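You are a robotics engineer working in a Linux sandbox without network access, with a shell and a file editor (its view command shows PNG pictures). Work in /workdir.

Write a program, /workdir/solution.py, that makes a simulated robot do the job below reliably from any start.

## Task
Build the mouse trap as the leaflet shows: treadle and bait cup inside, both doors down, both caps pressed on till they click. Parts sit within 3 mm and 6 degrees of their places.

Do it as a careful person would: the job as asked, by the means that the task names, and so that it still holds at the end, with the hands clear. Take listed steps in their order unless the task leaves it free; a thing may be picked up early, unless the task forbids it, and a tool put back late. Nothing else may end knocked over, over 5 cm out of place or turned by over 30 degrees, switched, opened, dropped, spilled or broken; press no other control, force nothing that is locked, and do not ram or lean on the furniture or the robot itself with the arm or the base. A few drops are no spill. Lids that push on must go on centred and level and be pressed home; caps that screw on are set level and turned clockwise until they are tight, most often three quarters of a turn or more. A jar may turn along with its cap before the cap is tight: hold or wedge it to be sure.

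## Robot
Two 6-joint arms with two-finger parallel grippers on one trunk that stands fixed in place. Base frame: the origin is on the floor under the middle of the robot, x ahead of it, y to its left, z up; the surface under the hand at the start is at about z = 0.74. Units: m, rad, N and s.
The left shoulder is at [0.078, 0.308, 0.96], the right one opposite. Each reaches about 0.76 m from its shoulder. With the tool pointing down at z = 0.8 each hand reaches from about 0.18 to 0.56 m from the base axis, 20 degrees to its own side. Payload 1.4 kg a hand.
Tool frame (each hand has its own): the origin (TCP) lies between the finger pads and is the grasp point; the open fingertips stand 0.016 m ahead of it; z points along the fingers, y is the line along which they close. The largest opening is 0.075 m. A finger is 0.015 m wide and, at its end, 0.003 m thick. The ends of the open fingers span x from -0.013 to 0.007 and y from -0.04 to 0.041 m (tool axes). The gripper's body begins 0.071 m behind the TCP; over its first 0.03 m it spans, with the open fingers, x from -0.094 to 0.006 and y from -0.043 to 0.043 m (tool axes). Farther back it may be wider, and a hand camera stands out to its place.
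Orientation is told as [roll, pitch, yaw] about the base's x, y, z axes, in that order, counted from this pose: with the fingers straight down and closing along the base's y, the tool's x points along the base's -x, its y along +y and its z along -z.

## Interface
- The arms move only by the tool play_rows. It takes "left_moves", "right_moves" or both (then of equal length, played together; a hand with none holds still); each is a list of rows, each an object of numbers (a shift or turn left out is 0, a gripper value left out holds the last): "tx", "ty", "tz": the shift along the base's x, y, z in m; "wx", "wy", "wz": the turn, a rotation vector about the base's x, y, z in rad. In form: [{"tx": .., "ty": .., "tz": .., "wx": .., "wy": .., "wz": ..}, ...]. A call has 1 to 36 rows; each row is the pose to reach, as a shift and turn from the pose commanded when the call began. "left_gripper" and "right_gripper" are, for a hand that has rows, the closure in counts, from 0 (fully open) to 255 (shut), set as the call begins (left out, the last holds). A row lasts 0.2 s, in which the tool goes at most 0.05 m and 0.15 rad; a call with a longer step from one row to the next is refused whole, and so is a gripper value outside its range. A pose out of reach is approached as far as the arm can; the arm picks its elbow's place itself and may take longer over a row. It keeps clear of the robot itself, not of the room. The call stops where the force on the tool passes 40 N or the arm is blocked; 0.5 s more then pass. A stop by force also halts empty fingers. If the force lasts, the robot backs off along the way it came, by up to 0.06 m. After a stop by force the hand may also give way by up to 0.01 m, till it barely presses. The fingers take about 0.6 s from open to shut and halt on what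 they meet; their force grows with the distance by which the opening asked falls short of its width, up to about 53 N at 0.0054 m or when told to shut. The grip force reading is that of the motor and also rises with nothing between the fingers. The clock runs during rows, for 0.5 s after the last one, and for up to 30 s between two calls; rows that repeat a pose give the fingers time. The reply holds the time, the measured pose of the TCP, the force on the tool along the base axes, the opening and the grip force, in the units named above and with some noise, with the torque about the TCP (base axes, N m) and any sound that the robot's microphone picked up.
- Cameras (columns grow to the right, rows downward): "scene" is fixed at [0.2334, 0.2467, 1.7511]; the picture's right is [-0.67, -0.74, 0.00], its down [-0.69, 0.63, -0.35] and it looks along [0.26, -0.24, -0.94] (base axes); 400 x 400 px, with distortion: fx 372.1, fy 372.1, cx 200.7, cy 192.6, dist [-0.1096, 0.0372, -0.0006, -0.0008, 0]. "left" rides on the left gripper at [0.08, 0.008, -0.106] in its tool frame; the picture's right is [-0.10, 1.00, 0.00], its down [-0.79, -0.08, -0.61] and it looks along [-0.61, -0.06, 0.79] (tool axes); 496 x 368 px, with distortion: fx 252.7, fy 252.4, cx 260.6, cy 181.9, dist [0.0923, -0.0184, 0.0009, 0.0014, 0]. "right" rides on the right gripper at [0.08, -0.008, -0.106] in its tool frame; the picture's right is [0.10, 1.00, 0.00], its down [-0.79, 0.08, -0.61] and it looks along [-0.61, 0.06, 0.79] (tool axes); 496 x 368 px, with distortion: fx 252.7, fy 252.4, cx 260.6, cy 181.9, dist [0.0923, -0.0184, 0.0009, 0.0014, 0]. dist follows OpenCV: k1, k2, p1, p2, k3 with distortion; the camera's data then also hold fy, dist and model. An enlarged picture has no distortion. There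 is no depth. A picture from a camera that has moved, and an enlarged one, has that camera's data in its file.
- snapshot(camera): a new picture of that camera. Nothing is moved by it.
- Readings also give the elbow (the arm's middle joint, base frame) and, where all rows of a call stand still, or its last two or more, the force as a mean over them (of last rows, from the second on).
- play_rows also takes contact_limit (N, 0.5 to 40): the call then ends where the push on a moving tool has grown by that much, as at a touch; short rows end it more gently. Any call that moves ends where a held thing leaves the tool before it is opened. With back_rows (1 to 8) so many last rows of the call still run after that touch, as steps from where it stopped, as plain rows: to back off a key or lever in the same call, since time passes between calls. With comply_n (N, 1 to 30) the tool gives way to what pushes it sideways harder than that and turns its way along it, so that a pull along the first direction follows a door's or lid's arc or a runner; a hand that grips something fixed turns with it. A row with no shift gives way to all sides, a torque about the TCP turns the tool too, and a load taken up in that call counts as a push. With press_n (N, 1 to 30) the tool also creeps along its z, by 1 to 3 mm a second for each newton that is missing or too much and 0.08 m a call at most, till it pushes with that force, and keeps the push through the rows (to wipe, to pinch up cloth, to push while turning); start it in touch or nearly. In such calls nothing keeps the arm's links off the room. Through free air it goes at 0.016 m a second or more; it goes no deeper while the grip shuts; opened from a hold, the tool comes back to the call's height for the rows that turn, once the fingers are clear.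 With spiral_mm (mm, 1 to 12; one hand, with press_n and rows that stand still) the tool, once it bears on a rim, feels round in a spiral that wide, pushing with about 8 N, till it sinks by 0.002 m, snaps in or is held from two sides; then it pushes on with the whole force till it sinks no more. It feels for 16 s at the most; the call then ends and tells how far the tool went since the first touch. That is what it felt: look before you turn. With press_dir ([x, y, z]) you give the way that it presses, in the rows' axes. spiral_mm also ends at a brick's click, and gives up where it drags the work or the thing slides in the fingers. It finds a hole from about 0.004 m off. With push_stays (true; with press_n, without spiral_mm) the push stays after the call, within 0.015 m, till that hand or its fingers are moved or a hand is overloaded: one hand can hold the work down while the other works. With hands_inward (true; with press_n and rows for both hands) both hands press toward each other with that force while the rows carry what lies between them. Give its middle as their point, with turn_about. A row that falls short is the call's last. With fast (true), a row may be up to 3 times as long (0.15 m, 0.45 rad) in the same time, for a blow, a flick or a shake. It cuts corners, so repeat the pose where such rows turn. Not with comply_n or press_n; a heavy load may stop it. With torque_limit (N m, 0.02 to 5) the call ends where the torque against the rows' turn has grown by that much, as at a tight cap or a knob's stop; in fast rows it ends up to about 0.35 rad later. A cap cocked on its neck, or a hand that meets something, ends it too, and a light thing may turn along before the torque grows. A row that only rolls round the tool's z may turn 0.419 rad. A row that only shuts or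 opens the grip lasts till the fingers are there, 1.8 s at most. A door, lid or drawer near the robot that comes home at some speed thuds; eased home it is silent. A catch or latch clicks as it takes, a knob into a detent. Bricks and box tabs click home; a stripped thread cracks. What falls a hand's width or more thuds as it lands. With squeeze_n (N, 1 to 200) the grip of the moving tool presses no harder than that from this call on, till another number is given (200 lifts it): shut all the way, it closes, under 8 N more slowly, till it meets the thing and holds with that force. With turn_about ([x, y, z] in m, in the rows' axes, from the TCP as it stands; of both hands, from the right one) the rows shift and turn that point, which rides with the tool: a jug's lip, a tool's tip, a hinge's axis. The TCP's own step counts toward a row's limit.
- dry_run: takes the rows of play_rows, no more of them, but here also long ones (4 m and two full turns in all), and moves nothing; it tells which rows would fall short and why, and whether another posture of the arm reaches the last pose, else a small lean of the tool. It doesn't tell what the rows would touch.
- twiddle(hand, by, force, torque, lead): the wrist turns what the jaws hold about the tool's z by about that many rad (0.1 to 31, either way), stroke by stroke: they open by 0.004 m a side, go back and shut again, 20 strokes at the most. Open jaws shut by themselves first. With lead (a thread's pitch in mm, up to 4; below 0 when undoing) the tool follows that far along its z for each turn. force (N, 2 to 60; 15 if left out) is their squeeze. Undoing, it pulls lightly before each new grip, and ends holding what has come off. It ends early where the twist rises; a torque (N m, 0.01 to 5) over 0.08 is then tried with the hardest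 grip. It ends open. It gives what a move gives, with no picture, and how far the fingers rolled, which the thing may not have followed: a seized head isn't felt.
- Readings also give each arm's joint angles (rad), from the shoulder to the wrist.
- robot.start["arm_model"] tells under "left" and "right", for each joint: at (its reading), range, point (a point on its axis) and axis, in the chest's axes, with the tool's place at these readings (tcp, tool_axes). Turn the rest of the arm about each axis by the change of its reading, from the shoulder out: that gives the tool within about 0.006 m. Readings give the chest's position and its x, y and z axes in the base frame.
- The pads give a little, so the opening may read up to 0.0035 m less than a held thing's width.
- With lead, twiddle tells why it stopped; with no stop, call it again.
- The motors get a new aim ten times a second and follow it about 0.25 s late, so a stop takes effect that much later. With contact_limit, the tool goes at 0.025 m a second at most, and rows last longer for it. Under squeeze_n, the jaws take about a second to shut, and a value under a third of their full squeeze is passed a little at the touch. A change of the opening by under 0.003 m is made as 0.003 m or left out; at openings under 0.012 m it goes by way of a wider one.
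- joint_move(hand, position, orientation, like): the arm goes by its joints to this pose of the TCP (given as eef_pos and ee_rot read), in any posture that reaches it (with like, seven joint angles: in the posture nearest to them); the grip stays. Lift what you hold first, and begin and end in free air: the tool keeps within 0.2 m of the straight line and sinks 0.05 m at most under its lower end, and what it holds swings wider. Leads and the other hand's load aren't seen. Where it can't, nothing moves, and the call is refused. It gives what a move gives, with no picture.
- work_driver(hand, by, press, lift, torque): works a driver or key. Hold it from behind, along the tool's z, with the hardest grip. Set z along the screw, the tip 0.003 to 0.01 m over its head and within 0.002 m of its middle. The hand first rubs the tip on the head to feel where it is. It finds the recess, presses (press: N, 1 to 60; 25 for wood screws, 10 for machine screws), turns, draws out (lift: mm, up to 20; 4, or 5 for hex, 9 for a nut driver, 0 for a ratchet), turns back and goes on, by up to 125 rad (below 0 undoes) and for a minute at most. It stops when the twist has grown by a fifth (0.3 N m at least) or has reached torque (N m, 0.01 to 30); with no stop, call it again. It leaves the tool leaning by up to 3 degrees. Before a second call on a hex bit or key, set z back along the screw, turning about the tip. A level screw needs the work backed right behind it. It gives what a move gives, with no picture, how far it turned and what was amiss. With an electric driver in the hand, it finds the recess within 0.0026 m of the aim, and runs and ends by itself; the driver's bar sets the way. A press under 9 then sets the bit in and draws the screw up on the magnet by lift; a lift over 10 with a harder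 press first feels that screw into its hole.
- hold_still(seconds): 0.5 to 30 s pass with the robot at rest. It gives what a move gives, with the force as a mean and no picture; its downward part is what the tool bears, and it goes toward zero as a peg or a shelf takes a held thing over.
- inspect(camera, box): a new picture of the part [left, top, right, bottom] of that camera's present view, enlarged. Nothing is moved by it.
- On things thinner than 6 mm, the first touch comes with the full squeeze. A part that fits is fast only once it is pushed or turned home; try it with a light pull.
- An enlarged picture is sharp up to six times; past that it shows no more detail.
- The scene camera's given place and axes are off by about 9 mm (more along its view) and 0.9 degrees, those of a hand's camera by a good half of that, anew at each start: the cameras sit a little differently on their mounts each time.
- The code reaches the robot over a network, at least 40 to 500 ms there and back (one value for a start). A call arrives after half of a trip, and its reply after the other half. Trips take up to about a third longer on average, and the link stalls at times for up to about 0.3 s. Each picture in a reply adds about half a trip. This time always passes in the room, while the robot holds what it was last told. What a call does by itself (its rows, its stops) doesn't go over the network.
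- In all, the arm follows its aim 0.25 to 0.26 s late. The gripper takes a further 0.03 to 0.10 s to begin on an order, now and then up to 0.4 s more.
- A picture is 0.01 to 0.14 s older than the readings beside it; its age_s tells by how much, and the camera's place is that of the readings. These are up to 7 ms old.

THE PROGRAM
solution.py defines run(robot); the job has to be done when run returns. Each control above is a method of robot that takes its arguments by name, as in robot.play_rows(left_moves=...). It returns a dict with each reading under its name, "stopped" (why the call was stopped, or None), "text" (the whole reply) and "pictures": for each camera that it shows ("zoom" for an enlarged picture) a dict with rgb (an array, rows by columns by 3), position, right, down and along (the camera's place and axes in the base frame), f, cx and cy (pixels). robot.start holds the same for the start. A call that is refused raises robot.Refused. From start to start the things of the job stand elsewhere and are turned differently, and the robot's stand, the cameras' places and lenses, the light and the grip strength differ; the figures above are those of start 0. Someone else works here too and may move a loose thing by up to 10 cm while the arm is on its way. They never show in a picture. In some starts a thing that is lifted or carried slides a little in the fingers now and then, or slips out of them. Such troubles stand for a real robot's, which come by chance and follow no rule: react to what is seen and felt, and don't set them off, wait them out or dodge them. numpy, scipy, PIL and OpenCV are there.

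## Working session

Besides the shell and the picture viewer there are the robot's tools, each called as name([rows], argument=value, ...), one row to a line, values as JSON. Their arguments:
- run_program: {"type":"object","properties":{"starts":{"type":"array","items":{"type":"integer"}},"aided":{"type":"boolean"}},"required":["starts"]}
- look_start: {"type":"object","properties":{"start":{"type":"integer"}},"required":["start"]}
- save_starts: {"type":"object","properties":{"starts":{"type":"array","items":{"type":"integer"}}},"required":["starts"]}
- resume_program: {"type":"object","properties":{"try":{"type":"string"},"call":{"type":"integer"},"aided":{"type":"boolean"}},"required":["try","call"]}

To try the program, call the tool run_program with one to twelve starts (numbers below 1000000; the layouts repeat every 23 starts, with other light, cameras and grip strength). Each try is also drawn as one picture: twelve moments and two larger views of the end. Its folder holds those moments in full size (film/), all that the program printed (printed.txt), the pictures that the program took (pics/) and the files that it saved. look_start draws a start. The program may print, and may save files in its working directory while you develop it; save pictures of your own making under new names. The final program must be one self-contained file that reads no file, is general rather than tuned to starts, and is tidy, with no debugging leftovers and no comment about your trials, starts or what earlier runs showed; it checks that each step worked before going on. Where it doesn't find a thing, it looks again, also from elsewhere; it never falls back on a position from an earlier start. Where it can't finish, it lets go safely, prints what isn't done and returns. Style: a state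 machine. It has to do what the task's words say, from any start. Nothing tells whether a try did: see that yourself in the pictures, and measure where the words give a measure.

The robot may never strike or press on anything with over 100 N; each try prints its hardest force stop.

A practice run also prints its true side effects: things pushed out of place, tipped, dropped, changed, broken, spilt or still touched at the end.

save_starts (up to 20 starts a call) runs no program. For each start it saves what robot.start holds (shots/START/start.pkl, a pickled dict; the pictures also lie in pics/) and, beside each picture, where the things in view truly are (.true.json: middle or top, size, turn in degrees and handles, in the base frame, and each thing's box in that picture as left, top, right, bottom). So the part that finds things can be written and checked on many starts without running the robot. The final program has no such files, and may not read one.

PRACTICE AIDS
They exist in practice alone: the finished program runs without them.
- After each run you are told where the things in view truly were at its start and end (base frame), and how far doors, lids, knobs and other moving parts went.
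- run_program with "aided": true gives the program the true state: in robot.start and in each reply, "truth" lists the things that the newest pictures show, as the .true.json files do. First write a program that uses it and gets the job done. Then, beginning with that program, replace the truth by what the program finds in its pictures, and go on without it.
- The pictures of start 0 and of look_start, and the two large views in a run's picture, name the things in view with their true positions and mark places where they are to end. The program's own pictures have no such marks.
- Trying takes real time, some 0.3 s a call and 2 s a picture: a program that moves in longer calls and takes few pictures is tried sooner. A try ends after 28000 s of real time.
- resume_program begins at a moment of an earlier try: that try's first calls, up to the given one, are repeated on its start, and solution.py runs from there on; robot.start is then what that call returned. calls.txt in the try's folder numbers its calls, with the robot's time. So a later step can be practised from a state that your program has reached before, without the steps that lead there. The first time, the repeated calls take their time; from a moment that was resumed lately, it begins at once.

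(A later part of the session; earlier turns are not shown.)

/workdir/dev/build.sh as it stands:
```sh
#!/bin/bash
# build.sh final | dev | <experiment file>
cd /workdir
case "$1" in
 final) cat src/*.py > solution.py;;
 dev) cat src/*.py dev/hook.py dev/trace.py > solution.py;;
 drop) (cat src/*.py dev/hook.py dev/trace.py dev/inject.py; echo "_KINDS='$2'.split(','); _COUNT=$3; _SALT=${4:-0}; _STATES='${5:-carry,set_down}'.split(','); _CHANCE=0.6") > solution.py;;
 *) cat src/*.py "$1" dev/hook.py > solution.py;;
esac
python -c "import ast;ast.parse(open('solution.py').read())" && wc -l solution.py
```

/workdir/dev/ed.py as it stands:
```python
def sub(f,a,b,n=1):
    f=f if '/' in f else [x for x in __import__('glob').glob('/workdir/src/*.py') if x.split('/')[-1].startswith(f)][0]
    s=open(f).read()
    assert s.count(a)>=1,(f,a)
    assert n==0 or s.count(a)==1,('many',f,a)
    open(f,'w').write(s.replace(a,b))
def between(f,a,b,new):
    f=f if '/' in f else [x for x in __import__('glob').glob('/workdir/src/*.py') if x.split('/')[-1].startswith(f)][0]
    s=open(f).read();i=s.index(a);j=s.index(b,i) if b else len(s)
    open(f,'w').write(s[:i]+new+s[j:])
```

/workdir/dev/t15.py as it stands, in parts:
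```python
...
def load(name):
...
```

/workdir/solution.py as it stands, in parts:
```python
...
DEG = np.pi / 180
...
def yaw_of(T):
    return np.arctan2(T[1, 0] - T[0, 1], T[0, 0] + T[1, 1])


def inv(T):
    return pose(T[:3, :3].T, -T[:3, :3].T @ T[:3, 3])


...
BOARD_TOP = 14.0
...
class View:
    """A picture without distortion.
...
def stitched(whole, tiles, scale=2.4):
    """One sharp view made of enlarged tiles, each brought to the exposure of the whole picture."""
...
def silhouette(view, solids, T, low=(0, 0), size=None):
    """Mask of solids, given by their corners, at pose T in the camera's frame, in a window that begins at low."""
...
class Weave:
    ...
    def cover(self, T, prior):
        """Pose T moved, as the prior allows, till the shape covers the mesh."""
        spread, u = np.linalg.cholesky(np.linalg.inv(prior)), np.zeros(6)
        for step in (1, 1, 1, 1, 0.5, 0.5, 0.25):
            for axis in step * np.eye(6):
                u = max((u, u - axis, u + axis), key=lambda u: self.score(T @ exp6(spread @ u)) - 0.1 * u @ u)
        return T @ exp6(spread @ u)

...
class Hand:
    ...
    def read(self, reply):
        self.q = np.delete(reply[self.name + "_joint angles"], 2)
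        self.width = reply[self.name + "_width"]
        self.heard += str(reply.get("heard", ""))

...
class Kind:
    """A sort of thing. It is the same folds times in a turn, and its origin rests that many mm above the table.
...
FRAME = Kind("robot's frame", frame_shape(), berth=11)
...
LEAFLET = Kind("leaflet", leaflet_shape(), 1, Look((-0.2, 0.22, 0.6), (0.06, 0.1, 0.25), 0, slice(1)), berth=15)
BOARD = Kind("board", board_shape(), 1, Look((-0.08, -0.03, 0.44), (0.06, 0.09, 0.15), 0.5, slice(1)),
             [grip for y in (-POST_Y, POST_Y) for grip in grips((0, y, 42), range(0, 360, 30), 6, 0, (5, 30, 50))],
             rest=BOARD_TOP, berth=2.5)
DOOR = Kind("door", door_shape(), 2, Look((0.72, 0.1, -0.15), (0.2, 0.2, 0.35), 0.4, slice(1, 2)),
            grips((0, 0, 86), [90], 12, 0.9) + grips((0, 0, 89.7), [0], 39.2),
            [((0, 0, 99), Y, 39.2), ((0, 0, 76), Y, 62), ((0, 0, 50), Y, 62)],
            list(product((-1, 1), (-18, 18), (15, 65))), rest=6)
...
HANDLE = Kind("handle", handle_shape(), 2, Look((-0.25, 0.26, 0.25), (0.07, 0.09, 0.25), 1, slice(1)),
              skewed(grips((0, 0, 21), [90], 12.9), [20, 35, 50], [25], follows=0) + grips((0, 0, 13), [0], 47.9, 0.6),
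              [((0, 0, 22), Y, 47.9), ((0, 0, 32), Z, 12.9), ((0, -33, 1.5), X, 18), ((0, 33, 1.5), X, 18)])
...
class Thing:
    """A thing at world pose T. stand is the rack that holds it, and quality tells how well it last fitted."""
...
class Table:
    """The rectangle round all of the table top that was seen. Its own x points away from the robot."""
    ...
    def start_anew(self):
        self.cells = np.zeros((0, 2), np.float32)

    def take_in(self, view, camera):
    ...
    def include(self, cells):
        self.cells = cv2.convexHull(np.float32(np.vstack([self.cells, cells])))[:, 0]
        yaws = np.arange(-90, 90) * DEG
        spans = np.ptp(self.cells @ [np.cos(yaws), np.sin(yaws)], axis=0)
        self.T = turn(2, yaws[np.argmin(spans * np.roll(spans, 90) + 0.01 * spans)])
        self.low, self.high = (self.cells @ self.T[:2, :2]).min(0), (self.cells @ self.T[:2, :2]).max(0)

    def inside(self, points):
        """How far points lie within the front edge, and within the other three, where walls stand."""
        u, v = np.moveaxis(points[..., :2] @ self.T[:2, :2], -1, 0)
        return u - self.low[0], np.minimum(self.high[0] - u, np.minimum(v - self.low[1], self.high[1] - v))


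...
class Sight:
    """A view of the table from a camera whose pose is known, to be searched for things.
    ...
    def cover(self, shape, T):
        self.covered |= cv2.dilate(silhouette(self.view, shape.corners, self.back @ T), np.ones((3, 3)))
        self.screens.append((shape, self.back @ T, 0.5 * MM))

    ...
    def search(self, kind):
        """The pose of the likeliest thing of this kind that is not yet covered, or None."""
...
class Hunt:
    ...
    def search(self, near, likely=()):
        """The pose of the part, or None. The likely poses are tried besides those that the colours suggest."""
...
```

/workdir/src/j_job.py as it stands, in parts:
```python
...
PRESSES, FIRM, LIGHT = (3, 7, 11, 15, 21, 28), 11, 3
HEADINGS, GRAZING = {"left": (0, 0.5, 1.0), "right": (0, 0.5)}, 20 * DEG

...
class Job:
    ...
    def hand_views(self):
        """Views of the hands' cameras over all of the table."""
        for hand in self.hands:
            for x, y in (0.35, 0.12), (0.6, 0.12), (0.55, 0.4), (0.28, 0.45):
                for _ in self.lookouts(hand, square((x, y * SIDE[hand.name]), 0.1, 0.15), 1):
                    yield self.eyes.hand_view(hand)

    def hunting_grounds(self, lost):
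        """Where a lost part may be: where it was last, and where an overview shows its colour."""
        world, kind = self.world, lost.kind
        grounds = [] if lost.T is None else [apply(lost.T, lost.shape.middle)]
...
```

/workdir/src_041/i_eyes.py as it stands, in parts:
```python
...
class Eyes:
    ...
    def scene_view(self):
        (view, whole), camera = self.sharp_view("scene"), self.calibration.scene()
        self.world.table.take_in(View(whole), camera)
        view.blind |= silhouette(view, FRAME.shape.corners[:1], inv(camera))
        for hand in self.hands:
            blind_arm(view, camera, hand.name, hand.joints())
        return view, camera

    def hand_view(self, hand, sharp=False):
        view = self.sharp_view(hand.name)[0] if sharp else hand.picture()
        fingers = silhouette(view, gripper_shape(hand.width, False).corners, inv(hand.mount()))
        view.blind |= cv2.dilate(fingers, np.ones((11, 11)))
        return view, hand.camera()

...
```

run_program(starts=[200,201,202,203,204,205,206,207,208,209])

```text
start 200: the program ran to its end; ended at 990 s after 679 calls; force stops 0; side effects: none; picture: runs/041_start200/film.png
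truly, at the start (base frame, m): trap board middle [0.517, 0.141, 0.784], turned 99.0 degrees; trap treadle middle [0.397, 0.082, 0.754], turned -169.0 degrees; bait cup middle [0.39, 0.183, 0.752], turned -120.0 degrees; mesh tunnel middle [0.579, 0.412, 0.77], turned 12.0 degrees; carrying handle middle [0.639, 0.019, 0.759], turned 11.0 degrees; door guide middle [0.465, 0.511, 0.779], turned -99.0 degrees; drop door middle [0.56, -0.151, 0.797], turned -90.0 degrees; door guide middle [0.417, 0.361, 0.779], turned -126.0 degrees; drop door middle [0.56, -0.207, 0.797], turned -90.0 degrees; push cap middle [0.438, -0.04, 0.748], turned 95.0 degrees; push cap middle [0.339, 0.066, 0.748], turned -132.0 degrees
truly, at the end (base frame, m): trap board middle [0.417, -0.072, 0.784], turned 84.0 degrees; trap treadle middle [0.416, -0.094, 0.768], turned 84.0 degrees; bait cup middle [0.422, -0.034, 0.766], turned -143.0 degrees; mesh tunnel middle [0.418, -0.071, 0.784], turned -96.0 degrees; carrying handle middle [0.418, -0.072, 0.833], turned 84.0 degrees; door guide middle [0.409, -0.15, 0.793], turned -96.0 degrees; drop door middle [0.41, -0.151, 0.805], turned -97.0 degrees; door guide middle [0.426, 0.007, 0.793], turned -96.0 degrees; drop door middle [0.427, 0.006, 0.805], turned -96.0 degrees; push cap middle [0.375, -0.067, 0.827], turned 62.0 degrees; push cap middle [0.46, -0.076, 0.827], turned -169.0 degrees
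The trap is built.

start 201: the program ran to its end; ended at 1730 s after 1309 calls; force stops 0; side effects: none; picture: runs/041_start201/film.png
truly, at the start (base frame, m): trap board middle [0.539, 0.027, 0.784], turned -98.0 degrees; trap treadle middle [0.349, 0.052, 0.754], turned -75.0 degrees; bait cup middle [0.532, 0.185, 0.752], turned -177.0 degrees; mesh tunnel middle [0.584, 0.308, 0.77], turned -115.0 degrees; carrying handle middle [0.443, -0.299, 0.759], turned -169.0 degrees; door guide middle [0.455, 0.354, 0.779], turned -79.0 degrees; drop door middle [0.56, -0.251, 0.797], turned -90.0 degrees; door guide middle [0.438, 0.271, 0.779], turned -98.0 degrees; drop door middle [0.56, -0.307, 0.797], turned -90.0 degrees; push cap middle [0.409, 0.143, 0.748], turned -79.0 degrees; push cap middle [0.494, -0.363, 0.748], turned 61.0 degrees
truly, at the end (base frame, m): trap board middle [0.386, -0.121, 0.784], turned -86.0 degrees; trap treadle middle [0.384, -0.098, 0.768], turned -86.0 degrees; bait cup middle [0.389, -0.159, 0.766], turned 143.0 degrees; mesh tunnel middle [0.386, -0.121, 0.784], turned 94.0 degrees; carrying handle middle [0.387, -0.12, 0.833], turned -86.0 degrees; door guide middle [0.381, -0.043, 0.793], turned -86.0 degrees; drop door middle [0.393, -0.2, 0.805], turned 94.0 degrees; door guide middle [0.392, -0.2, 0.793], turned 94.0 degrees; drop door middle [0.381, -0.042, 0.805], turned 94.0 degrees; push cap middle [0.343, -0.124, 0.827], turned -76.0 degrees; push cap middle [0.429, -0.118, 0.827], turned 111.0 degrees
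carry: the board is not seen
unjam: the tunnel does not go into its place
unjam: the tunnel does not go into its place
The trap is built.

start 202: the program ran to its end; ended at 735 s after 759 calls; force stops 0; side effects: none; picture: runs/041_start202/film.png
truly, at the start (base frame, m): trap board middle [0.576, -0.159, 0.784], turned 58.0 degrees; trap treadle middle [0.449, -0.041, 0.754], turned -75.0 degrees; bait cup middle [0.408, -0.392, 0.752], turned 106.0 degrees; mesh tunnel middle [0.738, -0.033, 0.77], turned 101.0 degrees; carrying handle middle [0.312, -0.279, 0.759], turned 46.0 degrees; door guide middle [0.611, 0.054, 0.779], turned -117.0 degrees; drop door middle [0.289, -0.432, 0.797], turned -135.0 degrees; door guide middle [0.52, 0.009, 0.779], turned -168.0 degrees; drop door middle [0.25, -0.472, 0.797], turned -135.0 degrees; push cap middle [0.398, -0.316, 0.748], turned 49.0 degrees; push cap middle [0.431, -0.152, 0.748], turned 124.0 degrees; mouse trap leaflet middle [0.66, -0.376, 0.873], turned -134.0 degrees
truly, at the end (base frame, m): trap board middle [0.576, -0.159, 0.784], turned 58.0 degrees; trap treadle middle [0.449, -0.041, 0.754], turned -75.0 degrees; bait cup middle [0.408, -0.392, 0.752], turned 106.0 degrees; mesh tunnel middle [0.738, -0.033, 0.77], turned 101.0 degrees; carrying handle middle [0.312, -0.279, 0.759], turned 46.0 degrees; door guide middle [0.611, 0.054, 0.779], turned -117.0 degrees; drop door middle [0.289, -0.432, 0.797], turned -135.0 degrees; door guide middle [0.52, 0.009, 0.779], turned -168.0 degrees; drop door middle [0.25, -0.472, 0.797], turned -135.0 degrees; push cap middle [0.398, -0.316, 0.748], turned 49.0 degrees; push cap middle [0.431, -0.152, 0.748],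 turned 124.0 degrees
The door is nowhere to be seen.
The door is nowhere to be seen.
The door is nowhere to be seen.
The door is nowhere to be seen.
The door is nowhere to be seen.
The door is nowhere to be seen.
The door is nowhere to be seen.
The door is nowhere to be seen.
Not built in: treadle, cup, guide, guide, tunnel, door, door, handle, cap, cap

start 203: the program ran to its end; ended at 1376 s after 985 calls; force stops 0; side effects: none; picture: runs/041_start203/film.png
truly, at the start (base frame, m): trap board middle [0.482, 0.179, 0.784], turned 56.0 degrees; trap treadle middle [0.433, 0.563, 0.754], turned -155.0 degrees; bait cup middle [0.359, -0.03, 0.752], turned -1.0 degrees; mesh tunnel middle [0.63, 0.448, 0.77], turned 71.0 degrees; carrying handle middle [0.554, -0.037, 0.759], turned 55.0 degrees; door guide middle [0.507, 0.472, 0.779], turned -92.0 degrees; drop door middle [0.56, -0.151, 0.797], turned -90.0 degrees; door guide middle [0.406, 0.394, 0.779], turned -89.0 degrees; drop door middle [0.56, -0.207, 0.797], turned -90.0 degrees; push cap middle [0.627, 0.114, 0.748], turned 45.0 degrees; push cap middle [0.417, 0.004, 0.748], turned 149.0 degrees
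truly, at the end (base frame, m): trap board middle [0.422, -0.153, 0.784], turned 71.0 degrees; trap treadle middle [0.415, -0.175, 0.768], turned 71.0 degrees; bait cup middle [0.435, -0.117, 0.766], turned -18.0 degrees; mesh tunnel middle [0.421, -0.154, 0.784], turned 70.0 degrees; carrying handle middle [0.422, -0.153, 0.833], turned 70.0 degrees; door guide middle [0.448, -0.078, 0.793], turned -109.0 degrees; drop door middle [0.447, -0.079, 0.805], turned -109.0 degrees; door guide middle [0.395, -0.227, 0.793], turned -109.0 degrees; drop door middle [0.395, -0.227, 0.805], turned -109.0 degrees; push cap middle [0.381, -0.139, 0.827], turned 12.0 degrees; push cap middle [0.462, -0.167, 0.827], turned 115.0 degrees
carry: the treadle has slipped out of the fingers
carry: the guide has slipped out of the fingers
carry: the tunnel has slipped out of the fingers
The trap is built.

start 204: the program ran to its end; ended at 1878 s after 1049 calls; force stops 0; side effects: none; picture: runs/041_start204/film.png
truly, at the start (base frame, m): trap board middle [0.496, 0.094, 0.784], turned -71.0 degrees; trap treadle middle [0.372, 0.262, 0.754], turned -99.0 degrees; bait cup middle [0.488, 0.275, 0.752], turned -83.0 degrees; mesh tunnel middle [0.582, 0.338, 0.77], turned -81.0 degrees; carrying handle middle [0.494, -0.316, 0.759], turned -31.0 degrees; door guide middle [0.548, 0.508, 0.779], turned -83.0 degrees; drop door middle [0.56, -0.151, 0.797], turned -90.0 degrees; door guide middle [0.434, 0.419, 0.779], turned -119.0 degrees; drop door middle [0.56, -0.207, 0.797], turned -90.0 degrees; push cap middle [0.378, 0.153, 0.748], turned -129.0 degrees; push cap middle [0.53, -0.105, 0.748], turned 134.0 degrees
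truly, at the end (base frame, m): trap board middle [0.401, -0.021, 0.784], turned -86.0 degrees; trap treadle middle [0.4, 0.002, 0.768], turned -86.0 degrees; bait cup middle [0.403, -0.059, 0.766], turned -141.0 degrees; mesh tunnel middle [0.401, -0.02, 0.784], turned -86.0 degrees; carrying handle middle [0.494, -0.316, 0.759], turned -31.0 degrees; door guide middle [0.407, -0.1, 0.793], turned -86.0 degrees; drop door middle [0.396, 0.058, 0.805], turned -86.0 degrees; door guide middle [0.395, 0.058, 0.793], turned -86.0 degrees; drop door middle [0.407, -0.099, 0.805], turned -86.0 degrees; push cap middle [0.378, 0.153, 0.748], turned -129.0 degrees; push cap middle [0.53, -0.105, 0.748], turned 134.0 degrees; mouse trap leaflet middle [0.8, 0.134, 0.873], turned -91.0 degrees
There is no way to fetch the handle.
There is no way to fetch the handle.
There is no way to fetch the handle.
Not built in: handle, cap, cap

start 205: the program ran to its end; ended at 1311 s after 848 calls; force stops 0; side effects: none; picture: runs/041_start205/film.png
truly, at the start (base frame, m): trap board middle [0.546, 0.154, 0.784], turned 1.0 degrees; trap treadle middle [0.574, 0.287, 0.754], turned 13.0 degrees; bait cup middle [0.394, 0.002, 0.752], turned 142.0 degrees; mesh tunnel middle [0.592, 0.405, 0.77], turned 96.0 degrees; carrying handle middle [0.458, -0.149, 0.759], turned 28.0 degrees; door guide middle [0.44, 0.315, 0.779], turned -81.0 degrees; drop door middle [0.56, -0.251, 0.797], turned -90.0 degrees; door guide middle [0.472, 0.258, 0.779], turned -85.0 degrees; drop door middle [0.56, -0.307, 0.797], turned -90.0 degrees; push cap middle [0.622, -0.079, 0.748], turned -101.0 degrees; push cap middle [0.44, -0.018, 0.748], turned -8.0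 degrees
truly, at the end (base frame, m): trap board middle [0.414, -0.174, 0.784], turned 90.0 degrees; trap treadle middle [0.414, -0.198, 0.768], turned 90.0 degrees; bait cup middle [0.414, -0.137, 0.766], turned 127.0 degrees; mesh tunnel middle [0.414, -0.175, 0.784], turned 90.0 degrees; carrying handle middle [0.414, -0.175, 0.833], turned 90.0 degrees; door guide middle [0.414, -0.096, 0.793], turned -90.0 degrees; drop door middle [0.413, -0.095, 0.805], turned 90.0 degrees; door guide middle [0.414, -0.253, 0.793], turned 90.0 degrees; drop door middle [0.413, -0.253, 0.805], turned -90.0 degrees; push cap middle [0.371, -0.174, 0.827], turned -86.0 degrees; push cap middle [0.457, -0.174, 0.827], turned -8.0 degrees
carry: the tunnel has slipped out of the fingers
The trap is built.

start 206: the program ran to its end; ended at 1096 s after 702 calls; force stops 0; side effects: none; picture: runs/041_start206/film.png
truly, at the start (base frame, m): trap board middle [0.502, 0.118, 0.784], turned 101.0 degrees; trap treadle middle [0.374, -0.03, 0.754], turned 40.0 degrees; bait cup middle [0.614, 0.34, 0.752], turned -179.0 degrees; mesh tunnel middle [0.602, 0.439, 0.77], turned -50.0 degrees; carrying handle middle [0.537, -0.329, 0.759], turned -58.0 degrees; door guide middle [0.395, 0.49, 0.779], turned -70.0 degrees; drop door middle [0.56, -0.151, 0.797], turned -90.0 degrees; door guide middle [0.394, 0.318, 0.779], turned -112.0 degrees; drop door middle [0.56, -0.207, 0.797], turned -90.0 degrees; push cap middle [0.372, 0.26, 0.748], turned 6.0 degrees; push cap middle [0.433, -0.11, 0.748], turned -176.0 degrees
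truly, at the end (base frame, m): trap board middle [0.406, 0.03, 0.784], turned 84.0 degrees; trap treadle middle [0.403, 0.007, 0.768], turned 84.0 degrees; bait cup middle [0.411, 0.068, 0.766], turned 114.0 degrees; mesh tunnel middle [0.407, 0.031, 0.784], turned -96.0 degrees; carrying handle middle [0.407, 0.03, 0.833], turned -97.0 degrees; door guide middle [0.416, 0.109, 0.793], turned -96.0 degrees; drop door middle [0.397, -0.048, 0.805], turned -96.0 degrees; door guide middle [0.397, -0.048, 0.793], turned -96.0 degrees; drop door middle [0.417, 0.109, 0.805], turned -96.0 degrees; push cap middle [0.449, 0.026, 0.827], turned -16.0 degrees; push cap middle [0.364, 0.035, 0.827], turned -33.0 degrees
The trap is built.

start 207: the program ran to its end; ended at 1052 s after 691 calls; force stops 0; side effects: none; picture: runs/041_start207/film.png
truly, at the start (base frame, m): trap board middle [0.526, 0.098, 0.784], turned -89.0 degrees; trap treadle middle [0.38, 0.027, 0.754], turned 2.0 degrees; bait cup middle [0.473, -0.074, 0.752], turned -75.0 degrees; mesh tunnel middle [0.565, 0.332, 0.77], turned -70.0 degrees; carrying handle middle [0.429, -0.288, 0.759], turned -121.0 degrees; door guide middle [0.406, 0.372, 0.779], turned -74.0 degrees; drop door middle [0.56, -0.201, 0.797], turned -90.0 degrees; door guide middle [0.43, 0.273, 0.779], turned -104.0 degrees; drop door middle [0.56, -0.257, 0.797], turned -90.0 degrees; push cap middle [0.522, -0.134, 0.748], turned 14.0 degrees; push cap middle [0.564, -0.081, 0.748], turned 81.0 degrees
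truly, at the end (base frame, m): trap board middle [0.403, -0.036, 0.784], turned -89.0 degrees; trap treadle middle [0.403, -0.012, 0.768], turned -89.0 degrees; bait cup middle [0.403, -0.074, 0.766], turned -74.0 degrees; mesh tunnel middle [0.403, -0.036, 0.784], turned -89.0 degrees; carrying handle middle [0.403, -0.036, 0.833], turned -89.0 degrees; door guide middle [0.404, -0.115, 0.793], turned -89.0 degrees; drop door middle [0.403, 0.043, 0.805], turned -89.0 degrees; door guide middle [0.402, 0.042, 0.793], turned -89.0 degrees; drop door middle [0.405, -0.114, 0.805], turned 91.0 degrees; push cap middle [0.446, -0.036, 0.827], turned 27.0 degrees; push cap middle [0.36, -0.037, 0.827], turned 80.0 degrees
The trap is built.

start 208: the program ran to its end; ended at 1348 s after 747 calls; force stops 0; side effects: none; picture: runs/041_start208/film.png
truly, at the start (base frame, m): trap board middle [0.51, 0.072, 0.784], turned 82.0 degrees; trap treadle middle [0.628, 0.241, 0.754], turned 59.0 degrees; bait cup middle [0.503, 0.384, 0.752], turned 97.0 degrees; mesh tunnel middle [0.597, 0.373, 0.77], turned 109.0 degrees; carrying handle middle [0.374, -0.022, 0.759], turned -36.0 degrees; door guide middle [0.39, 0.364, 0.779], turned -103.0 degrees; drop door middle [0.56, -0.251, 0.797], turned -90.0 degrees; door guide middle [0.426, 0.259, 0.779], turned -94.0 degrees; drop door middle [0.56, -0.307, 0.797], turned -90.0 degrees; push cap middle [0.494, -0.17, 0.748], turned -111.0 degrees; push cap middle [0.433, -0.18, 0.748], turned -10.0 degrees
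truly, at the end (base frame, m): trap board middle [0.412, -0.031, 0.784], turned 97.0 degrees; trap treadle middle [0.415, -0.054, 0.768], turned 96.0 degrees; bait cup middle [0.408, 0.006, 0.766], turned 45.0 degrees; mesh tunnel middle [0.412, -0.031, 0.784], turned 97.0 degrees; carrying handle middle [0.412, -0.032, 0.833], turned -83.0 degrees; door guide middle [0.403, 0.047, 0.793], turned -83.0 degrees; drop door middle [0.404, 0.047, 0.805], turned -83.0 degrees; door guide middle [0.421, -0.11, 0.793], turned -83.0 degrees; drop door middle [0.421, -0.11, 0.805], turned -83.0 degrees; push cap middle [0.455, -0.026, 0.827], turned -102.0 degrees; push cap middle [0.369, -0.036, 0.827], turned -3.0 degrees
The trap is built.

start 209: the program ran to its end; ended at 980 s after 682 calls; force stops 0; side effects: none; picture: runs/041_start209/film.png
truly, at the start (base frame, m): trap board middle [0.494, 0.038, 0.784], turned -93.0 degrees; trap treadle middle [0.37, 0.007, 0.754], turned 54.0 degrees; bait cup middle [0.347, 0.084, 0.752], turned -115.0 degrees; mesh tunnel middle [0.585, 0.397, 0.77], turned -88.0 degrees; carrying handle middle [0.404, -0.149, 0.759], turned -122.0 degrees; door guide middle [0.371, 0.378, 0.779], turned -121.0 degrees; drop door middle [0.56, -0.201, 0.797], turned -90.0 degrees; door guide middle [0.397, 0.21, 0.779], turned -74.0 degrees; drop door middle [0.56, -0.257, 0.797], turned -90.0 degrees; push cap middle [0.498, -0.298, 0.748], turned -141.0 degrees; push cap middle [0.315, -0.056, 0.748], turned 45.0 degrees
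truly, at the end (base frame, m): trap board middle [0.417, -0.172, 0.784], turned -93.0 degrees; trap treadle middle [0.417, -0.149, 0.768], turned -94.0 degrees; bait cup middle [0.415, -0.209, 0.766], turned -133.0 degrees; mesh tunnel middle [0.417, -0.173, 0.784], turned -93.0 degrees; carrying handle middle [0.417, -0.172, 0.833], turned -94.0 degrees; door guide middle [0.421, -0.094, 0.793], turned -93.0 degrees; drop door middle [0.421, -0.093, 0.805], turned -93.0 degrees; door guide middle [0.412, -0.251, 0.793], turned -93.0 degrees; drop door middle [0.412, -0.251, 0.805], turned -93.0 degrees; push cap middle [0.46, -0.174, 0.827], turned -144.0 degrees; push cap middle [0.374, -0.169, 0.827], turned 10.0 degrees
The trap is built.
```

```bash
cd /workdir; ls runs/041_start202 runs/041_start204; ls runs/041_start202/pics | wc -l; ls runs/041_start202/pics | head -30; head -20 runs/041_start202/calls.txt | cut -c1-200
```

```text
runs/041_start202:
calls.txt
film
film.png
pics
printed.txt
solution.py

runs/041_start204:
calls.txt
film
film.png
pics
printed.txt
solution.py
1170
000_left.json
000_left.png
000_right.json
000_right.png
000_scene.json
000_scene.png
003_scene.json
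003_scene.png
004_zoom.json
004_zoom.png
005_zoom.json
005_zoom.png
006_zoom.json
006_zoom.png
007_zoom.json
007_zoom.png
008_zoom.json
008_zoom.png
009_zoom.json
009_zoom.png
010_zoom.json
010_zoom.png
011_zoom.json
011_zoom.png
012_zoom.json
012_zoom.png
016_zoom.json
016_zoom.png
019_zoom.json
019_zoom.png
1 2.5 s play_rows
2 3.8 s play_rows
3 4.0 s snapshot
4 4.3 s inspect
5 4.6 s inspect
6 4.9 s inspect
7 5.2 s inspect
8 5.5 s inspect
9 5.8 s inspect
10 6.1 s inspect
11 6.4 s inspect
12 6.7 s inspect
13 11.0 s play_rows
14 13.1 s play_rows
15 13.3 s inspect
16 16.0 s play_rows
17 16.2 s inspect
18 19.0 s play_rows
19 19.2 s inspect
20 22.9 s play_rows
```

View /workdir/runs/041_start202/film.png

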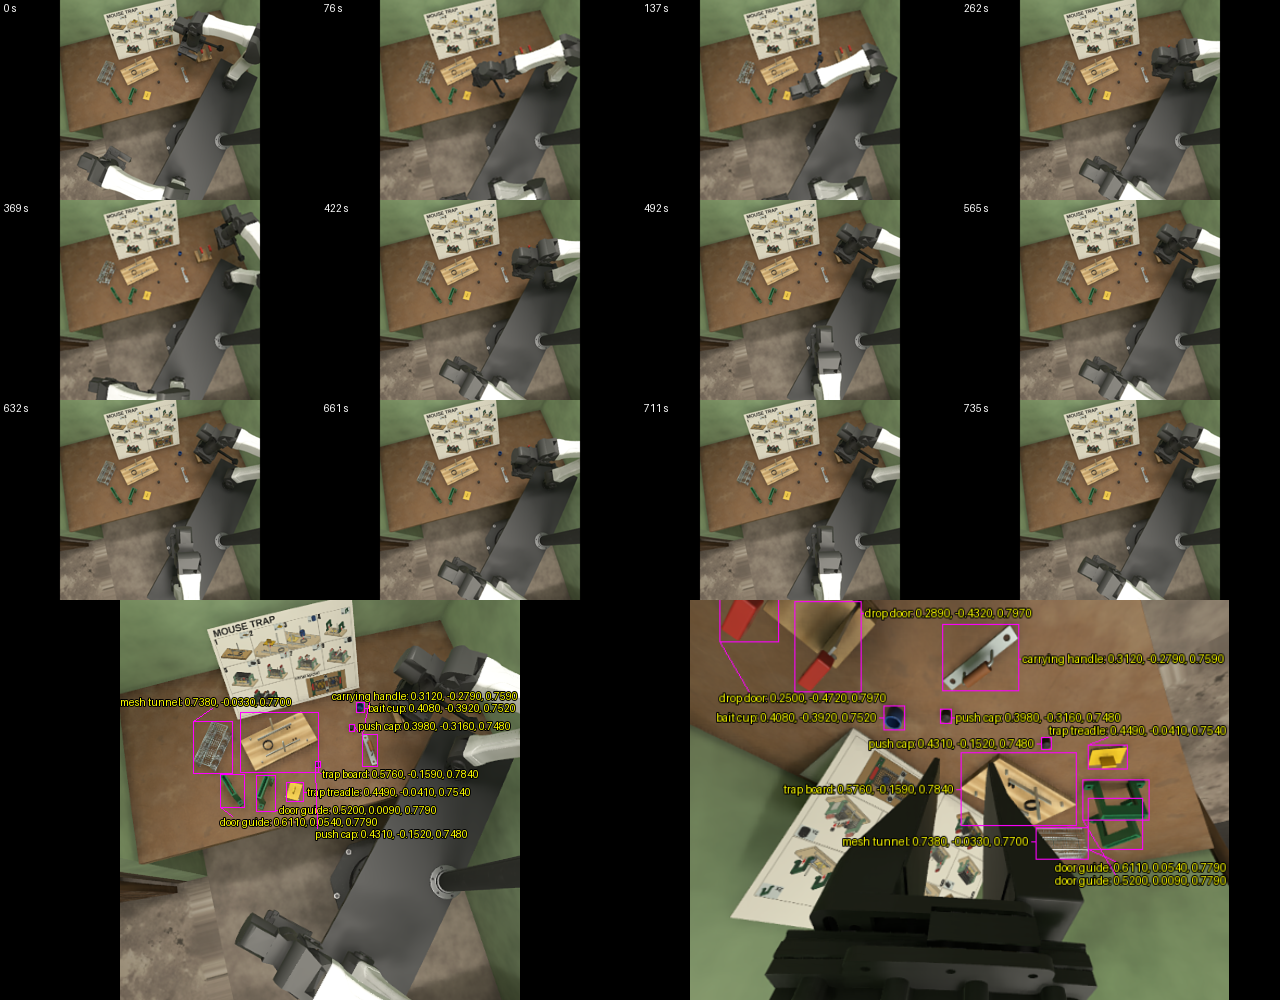

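View /workdir/runs/041_start204/film.png

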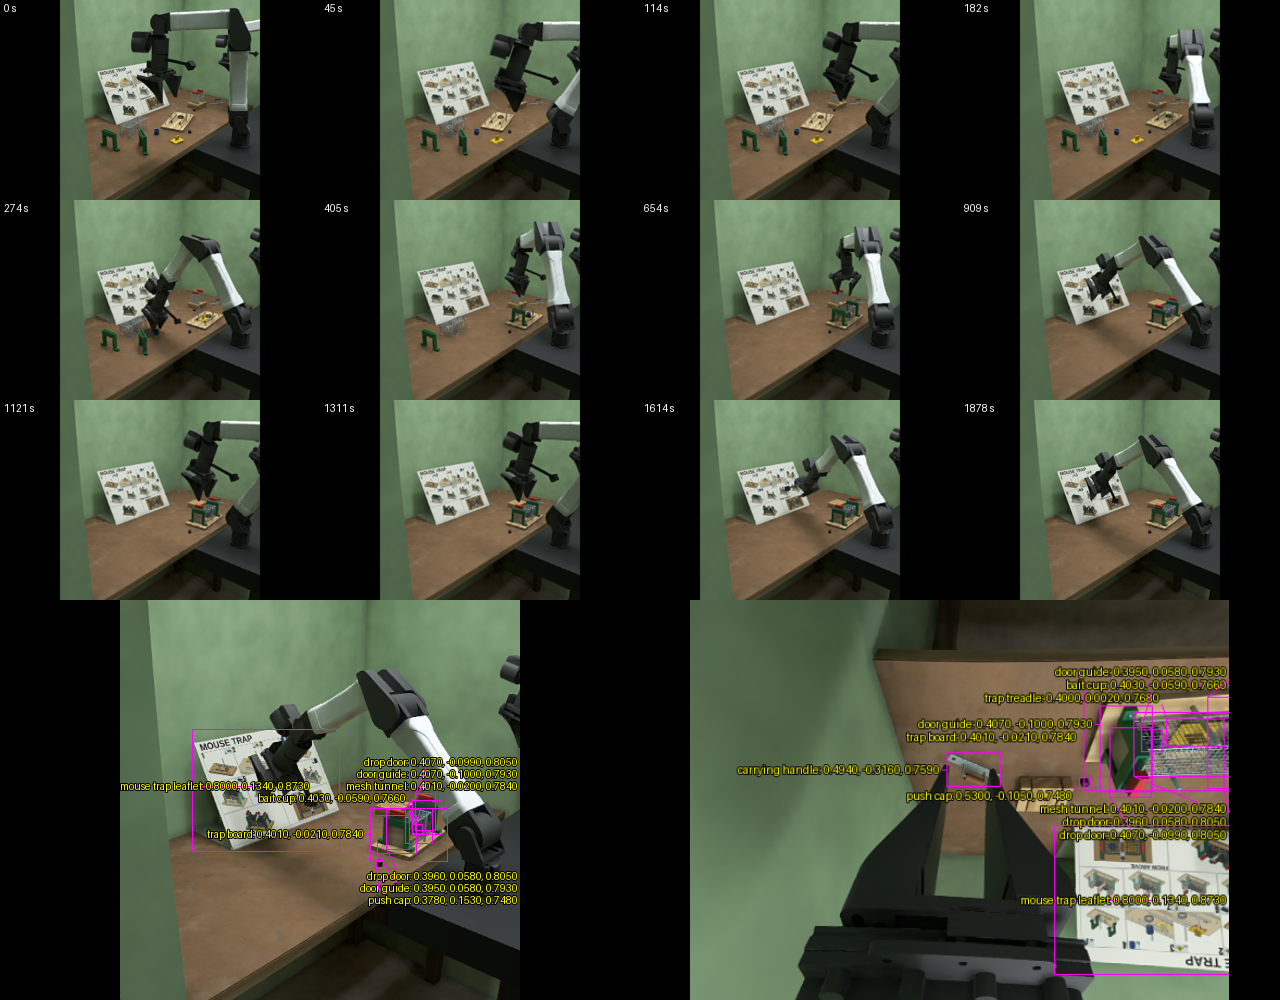

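```bash
cd /workdir/dev; cat > t52.py <<'EOF'
import os,sys,json,glob
os.environ["OMP_NUM_THREADS"]=os.environ["OPENBLAS_NUM_THREADS"]="1"
exec(open('/workdir/solution.py').read())
np.set_printoptions(precision=3,suppress=True)
d='/workdir/runs/041_start'+sys.argv[1]+'/pics/'
def pic(f):
    p=json.load(open(f[:-4]+'.json'));p['rgb']=cv2.imread(f)[...,::-1].copy();return p
files=sorted(glob.glob(d+'*.png'),key=lambda f:int(os.path.basename(f).split('_')[0]))
print(json.load(open(d+'000_scene.json')))
sc=[i for i,f in enumerate(files) if f.endswith('scene.png') and all(g.endswith('zoom.png') for g in files[i+1:i+10])]
print(len(sc),[os.path.basename(files[i])[:4] for i in sc])
table=Table()
for n,i in enumerate(sc[:5]+sc[-1:]):
    whole=pic(files[i]);view=stitched(whole,[pic(f) for f in files[i+1:i+10]]);camera=View(whole).T
    if n==1: table.start_anew()
    table.take_in(View(whole),camera)
    view.blind |= silhouette(view, FRAME.shape.corners[:1], inv(camera))
    print(os.path.basename(files[i]),'table',round(yaw_of(table.T)/DEG),table.low,table.high)
    L=Sight(view,camera,table).search(LEAFLET);print('  leaflet',None if L is None else (L[:3,3],round(yaw_of(L)/DEG)))
    s=Sight(view,camera,table,[Thing(LEAFLET,L)] if L is not None else [])
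    kind=DOOR if sys.argv[1]=='202' else HANDLE
    for _ in range(3):
        T=s.search(kind)
        if T is None: break
        print('  ',kind.name,T[:3,3],round(yaw_of(T)/DEG),table.inside(T[:3,3]));s.cover(kind.shape,T)
EOF
(timeout 70 python t52.py 202 > /tmp/a202.txt 2>&1 &  timeout 70 python t52.py 204 > /tmp/a204.txt 2>&1; wait); cut -c1-330 /tmp/a202.txt /tmp/a204.txt
```

```text
{'position': [0.2232, 0.1947, 1.8205], 'right': [-0.8684, -0.4958, 0.0], 'down': [-0.4774, 0.8361, -0.2701], 'along': [0.1339, -0.2346, -0.9628], 'f': 368.6, 'cx': 200.7, 'cy': 192.6, 'fy': 368.7, 'dist': [-0.1096, 0.0372, -0.0006, -0.0008, 0], 'model': 'radial', 'age_s': 0.085}
50 ['003_', '064_', '074_', '087_', '099_', '135_', '147_', '158_', '169_', '181_', '192_', '225_', '237_', '248_', '259_', '271_', '282_', '314_', '326_', '337_', '348_', '360_', '371_', '403_', '415_', '426_', '437_', '449_', '460_', '491_', '503_', '514_', '525_', '537_', '548_', '579_', '591_', '602_', '613_', '625_', '636_'
003_scene.png table -45 [ 0.233 -0.375] [0.827 0.792]
  leaflet (array([ 0.656, -0.364,  0.738]), -133)
064_scene.png table -45 [ 0.233 -0.375] [0.827 0.792]
  leaflet (array([ 0.656, -0.364,  0.738]), -133)
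074_scene.png table -45 [ 0.233 -0.375] [0.827 0.792]
  leaflet (array([ 0.656, -0.363,  0.739]), -134)
087_scene.png table -45 [ 0.233 -0.375] [0.827 0.792]
  leaflet (array([ 0.656, -0.364,  0.738]), -134)
099_scene.png table -45 [ 0.233 -0.375] [0.827 0.792]
  leaflet (array([ 0.656, -0.364,  0.738]), -134)
778_scene.png table -45 [ 0.233 -0.375] [0.827 0.792]
  leaflet (array([ 0.656, -0.364,  0.738]), -133)
{'position': [-0.2472, 1.0614, 1.2812], 'right': [-0.7481, -0.6636, 0.0], 'down': [-0.2081, 0.2346, -0.9495], 'along': [0.6301, -0.7103, -0.3136], 'f': 488.5, 'cx': 200.7, 'cy': 192.6, 'fy': 488.5, 'dist': [-0.1096, 0.0372, -0.0006, -0.0008, 0], 'model': 'radial', 'age_s': 0.111}
0 []
```

```bash
cd /workdir/dev; ls ../runs/041_start202/film; cat > t53.py <<'EOF'
import os,sys,json,glob
os.environ["OMP_NUM_THREADS"]=os.environ["OPENBLAS_NUM_THREADS"]="1"
exec(open('/workdir/solution.py').read())
np.set_printoptions(precision=3,suppress=True)
def pic(f,g=None):
    p=json.load(open(f[:-4]+'.json'));p['rgb']=cv2.imread(g or f)[...,::-1].copy();return p
def look(tag,view,table,kinds):
    camera=view.T
    view.blind |= silhouette(view, FRAME.shape.corners[:1], inv(camera))
    print(tag,'table',round(yaw_of(table.T)/DEG),table.low,table.high)
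    L=Sight(view,camera,table).search(LEAFLET);print('  leaflet',None if L is None else (L[:3,3],round(yaw_of(L)/DEG)))
    s=Sight(view,camera,table,[Thing(LEAFLET,L)] if L is not None else [])
    for kind in kinds:
        T=s.search(kind);print('  ',kind.name,None if T is None else (T[:3,3],round(yaw_of(T)/DEG)))
        if T is not None: s.cover(kind.shape,T)
if sys.argv[1]=='202':
    d='/workdir/runs/041_start202/'
    fs=sorted(glob.glob(d+'film/*scene*.png')) or sorted(glob.glob(d+'film/*.png'))
    view=View(pic(d+'pics/000_scene.png',fs[4]));t=Table();t.take_in(view,view.T);look(fs[4],view,t,[DOOR,DOOR])
else:
    d='/workdir/runs/041_start204/'
    view=View(pic(d+'pics/000_scene.png'));t=Table();t.take_in(view,view.T);look('204',view,t,[Kind("board",BOARD.shape,1,BOARD.look,rest=BOARD_TOP),HANDLE])
    d='/workdir/runs/040_start139/'
    view=View(pic(d+'pics/000_scene.png'));t=Table();t.include(np.array([(0.299,-0.558),(0.935,-0.558),(0.935,0.646),(0.299,0.646)]));look('139',view,t,[])
EOF
(timeout 60 python t53.py 202 > /tmp/a202.txt 2>&1 &  timeout 60 python t53.py 204 > /tmp/a204.txt 2>&1; wait); cut -c1-230 /tmp/a202.txt /tmp/a204.txt
python - <<'EOF'
import cv2,glob,os,numpy as np
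d='/workdir/runs/041_start202/pics/'
fs=[f for f in sorted(glob.glob(d+'*.png')) if 64<=int(os.path.basename(f)[:3])<=135 and ('scene' in f or 'right' in f)]
print([os.path.basename(f) for f in fs])
ims=[cv2.resize(cv2.imread(f),(400,330)) for f in fs][:12]
ims+= [ims[0]*0]*(-len(ims)%4)
cv2.imwrite('/workdir/dev/o.png',np.vstack([np.hstack(ims[i:i+4]) for i in range(0,len(ims),4)]))
EOF
```

```text
00_0s.png
01_76s.png
02_137s.png
03_262s.png
04_369s.png
05_422s.png
06_492s.png
07_565s.png
08_632s.png
09_661s.png
10_711s.png
11_735s.png
/workdir/runs/041_start202/film/04_369s.png table -45 [ 0.138 -0.707] [0.721 0.442]
  leaflet (array([ 0.342, -0.532,  0.74 ]), -134)
   door None
   door None
204 table -1 [ 0.249 -0.402] [0.863 0.736]
  leaflet (array([0.744, 0.208, 0.739]), -73)
   board (array([0.472, 0.105, 0.754]), -71)
   handle (array([ 0.463, -0.299,  0.74 ]), 147)
139 table 0 [ 0.299 -0.558] [0.935 0.646]
  leaflet None
['064_scene.png', '074_scene.png', '087_scene.png', '099_scene.png', '135_scene.png']
```

View /workdir/dev/o.png

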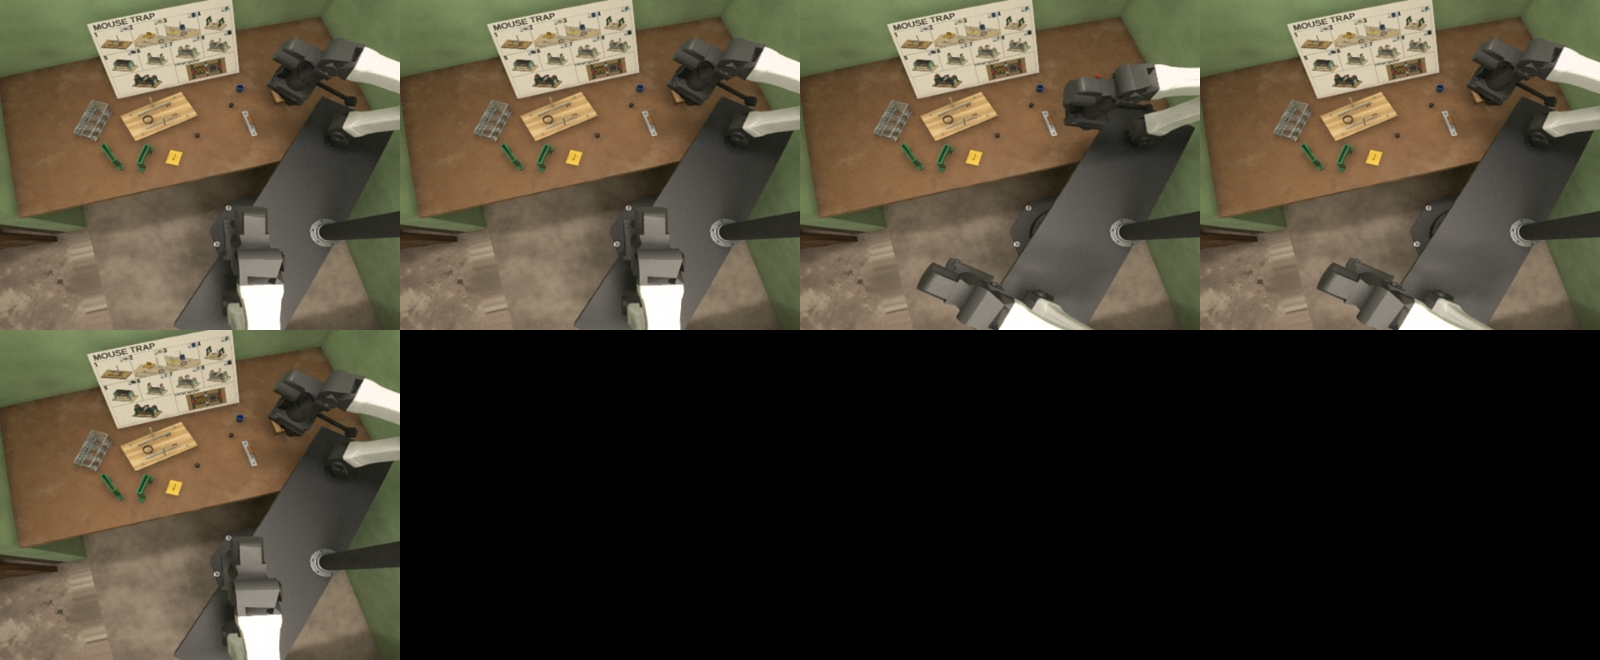

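```bash
cd /workdir/dev; cat > e1.py <<'EOF'
from ed import *
sub('j_', '"right": (0, 0.5)}, 20 * DEG', '"right": (0, 0.5)}, 15 * DEG')
sub('j_', '''        """Views of the hands' cameras over all of the table."""
''', '''        """Views of the hands' cameras over all of the table, and of the scene camera past the arms as they then stand."""
''')
sub('j_', '''                    yield self.eyes.hand_view(hand)

    def hunting_grounds''', '''                    yield self.eyes.hand_view(hand)
                    if not self.by_hand:
                        yield self.eyes.scene_view()

    def hunting_grounds''')
EOF
PYTHONPATH=. python e1.py; cd ..; dev/build.sh final; diff -r src_041 src; python -c "import solution; print('imports')"
```

```text
3086 solution.py
diff -r src_041/j_job.py src/j_job.py
10c10
< HEADINGS, GRAZING = {"left": (0, 0.5, 1.0), "right": (0, 0.5)}, 20 * DEG
---
> HEADINGS, GRAZING = {"left": (0, 0.5, 1.0), "right": (0, 0.5)}, 15 * DEG
155c155
<         """Views of the hands' cameras over all of the table."""
---
>         """Views of the hands' cameras over all of the table, and of the scene camera past the arms as they then stand."""
159a160,161
>                     if not self.by_hand:
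>                         yield self.eyes.scene_view()
imports
```

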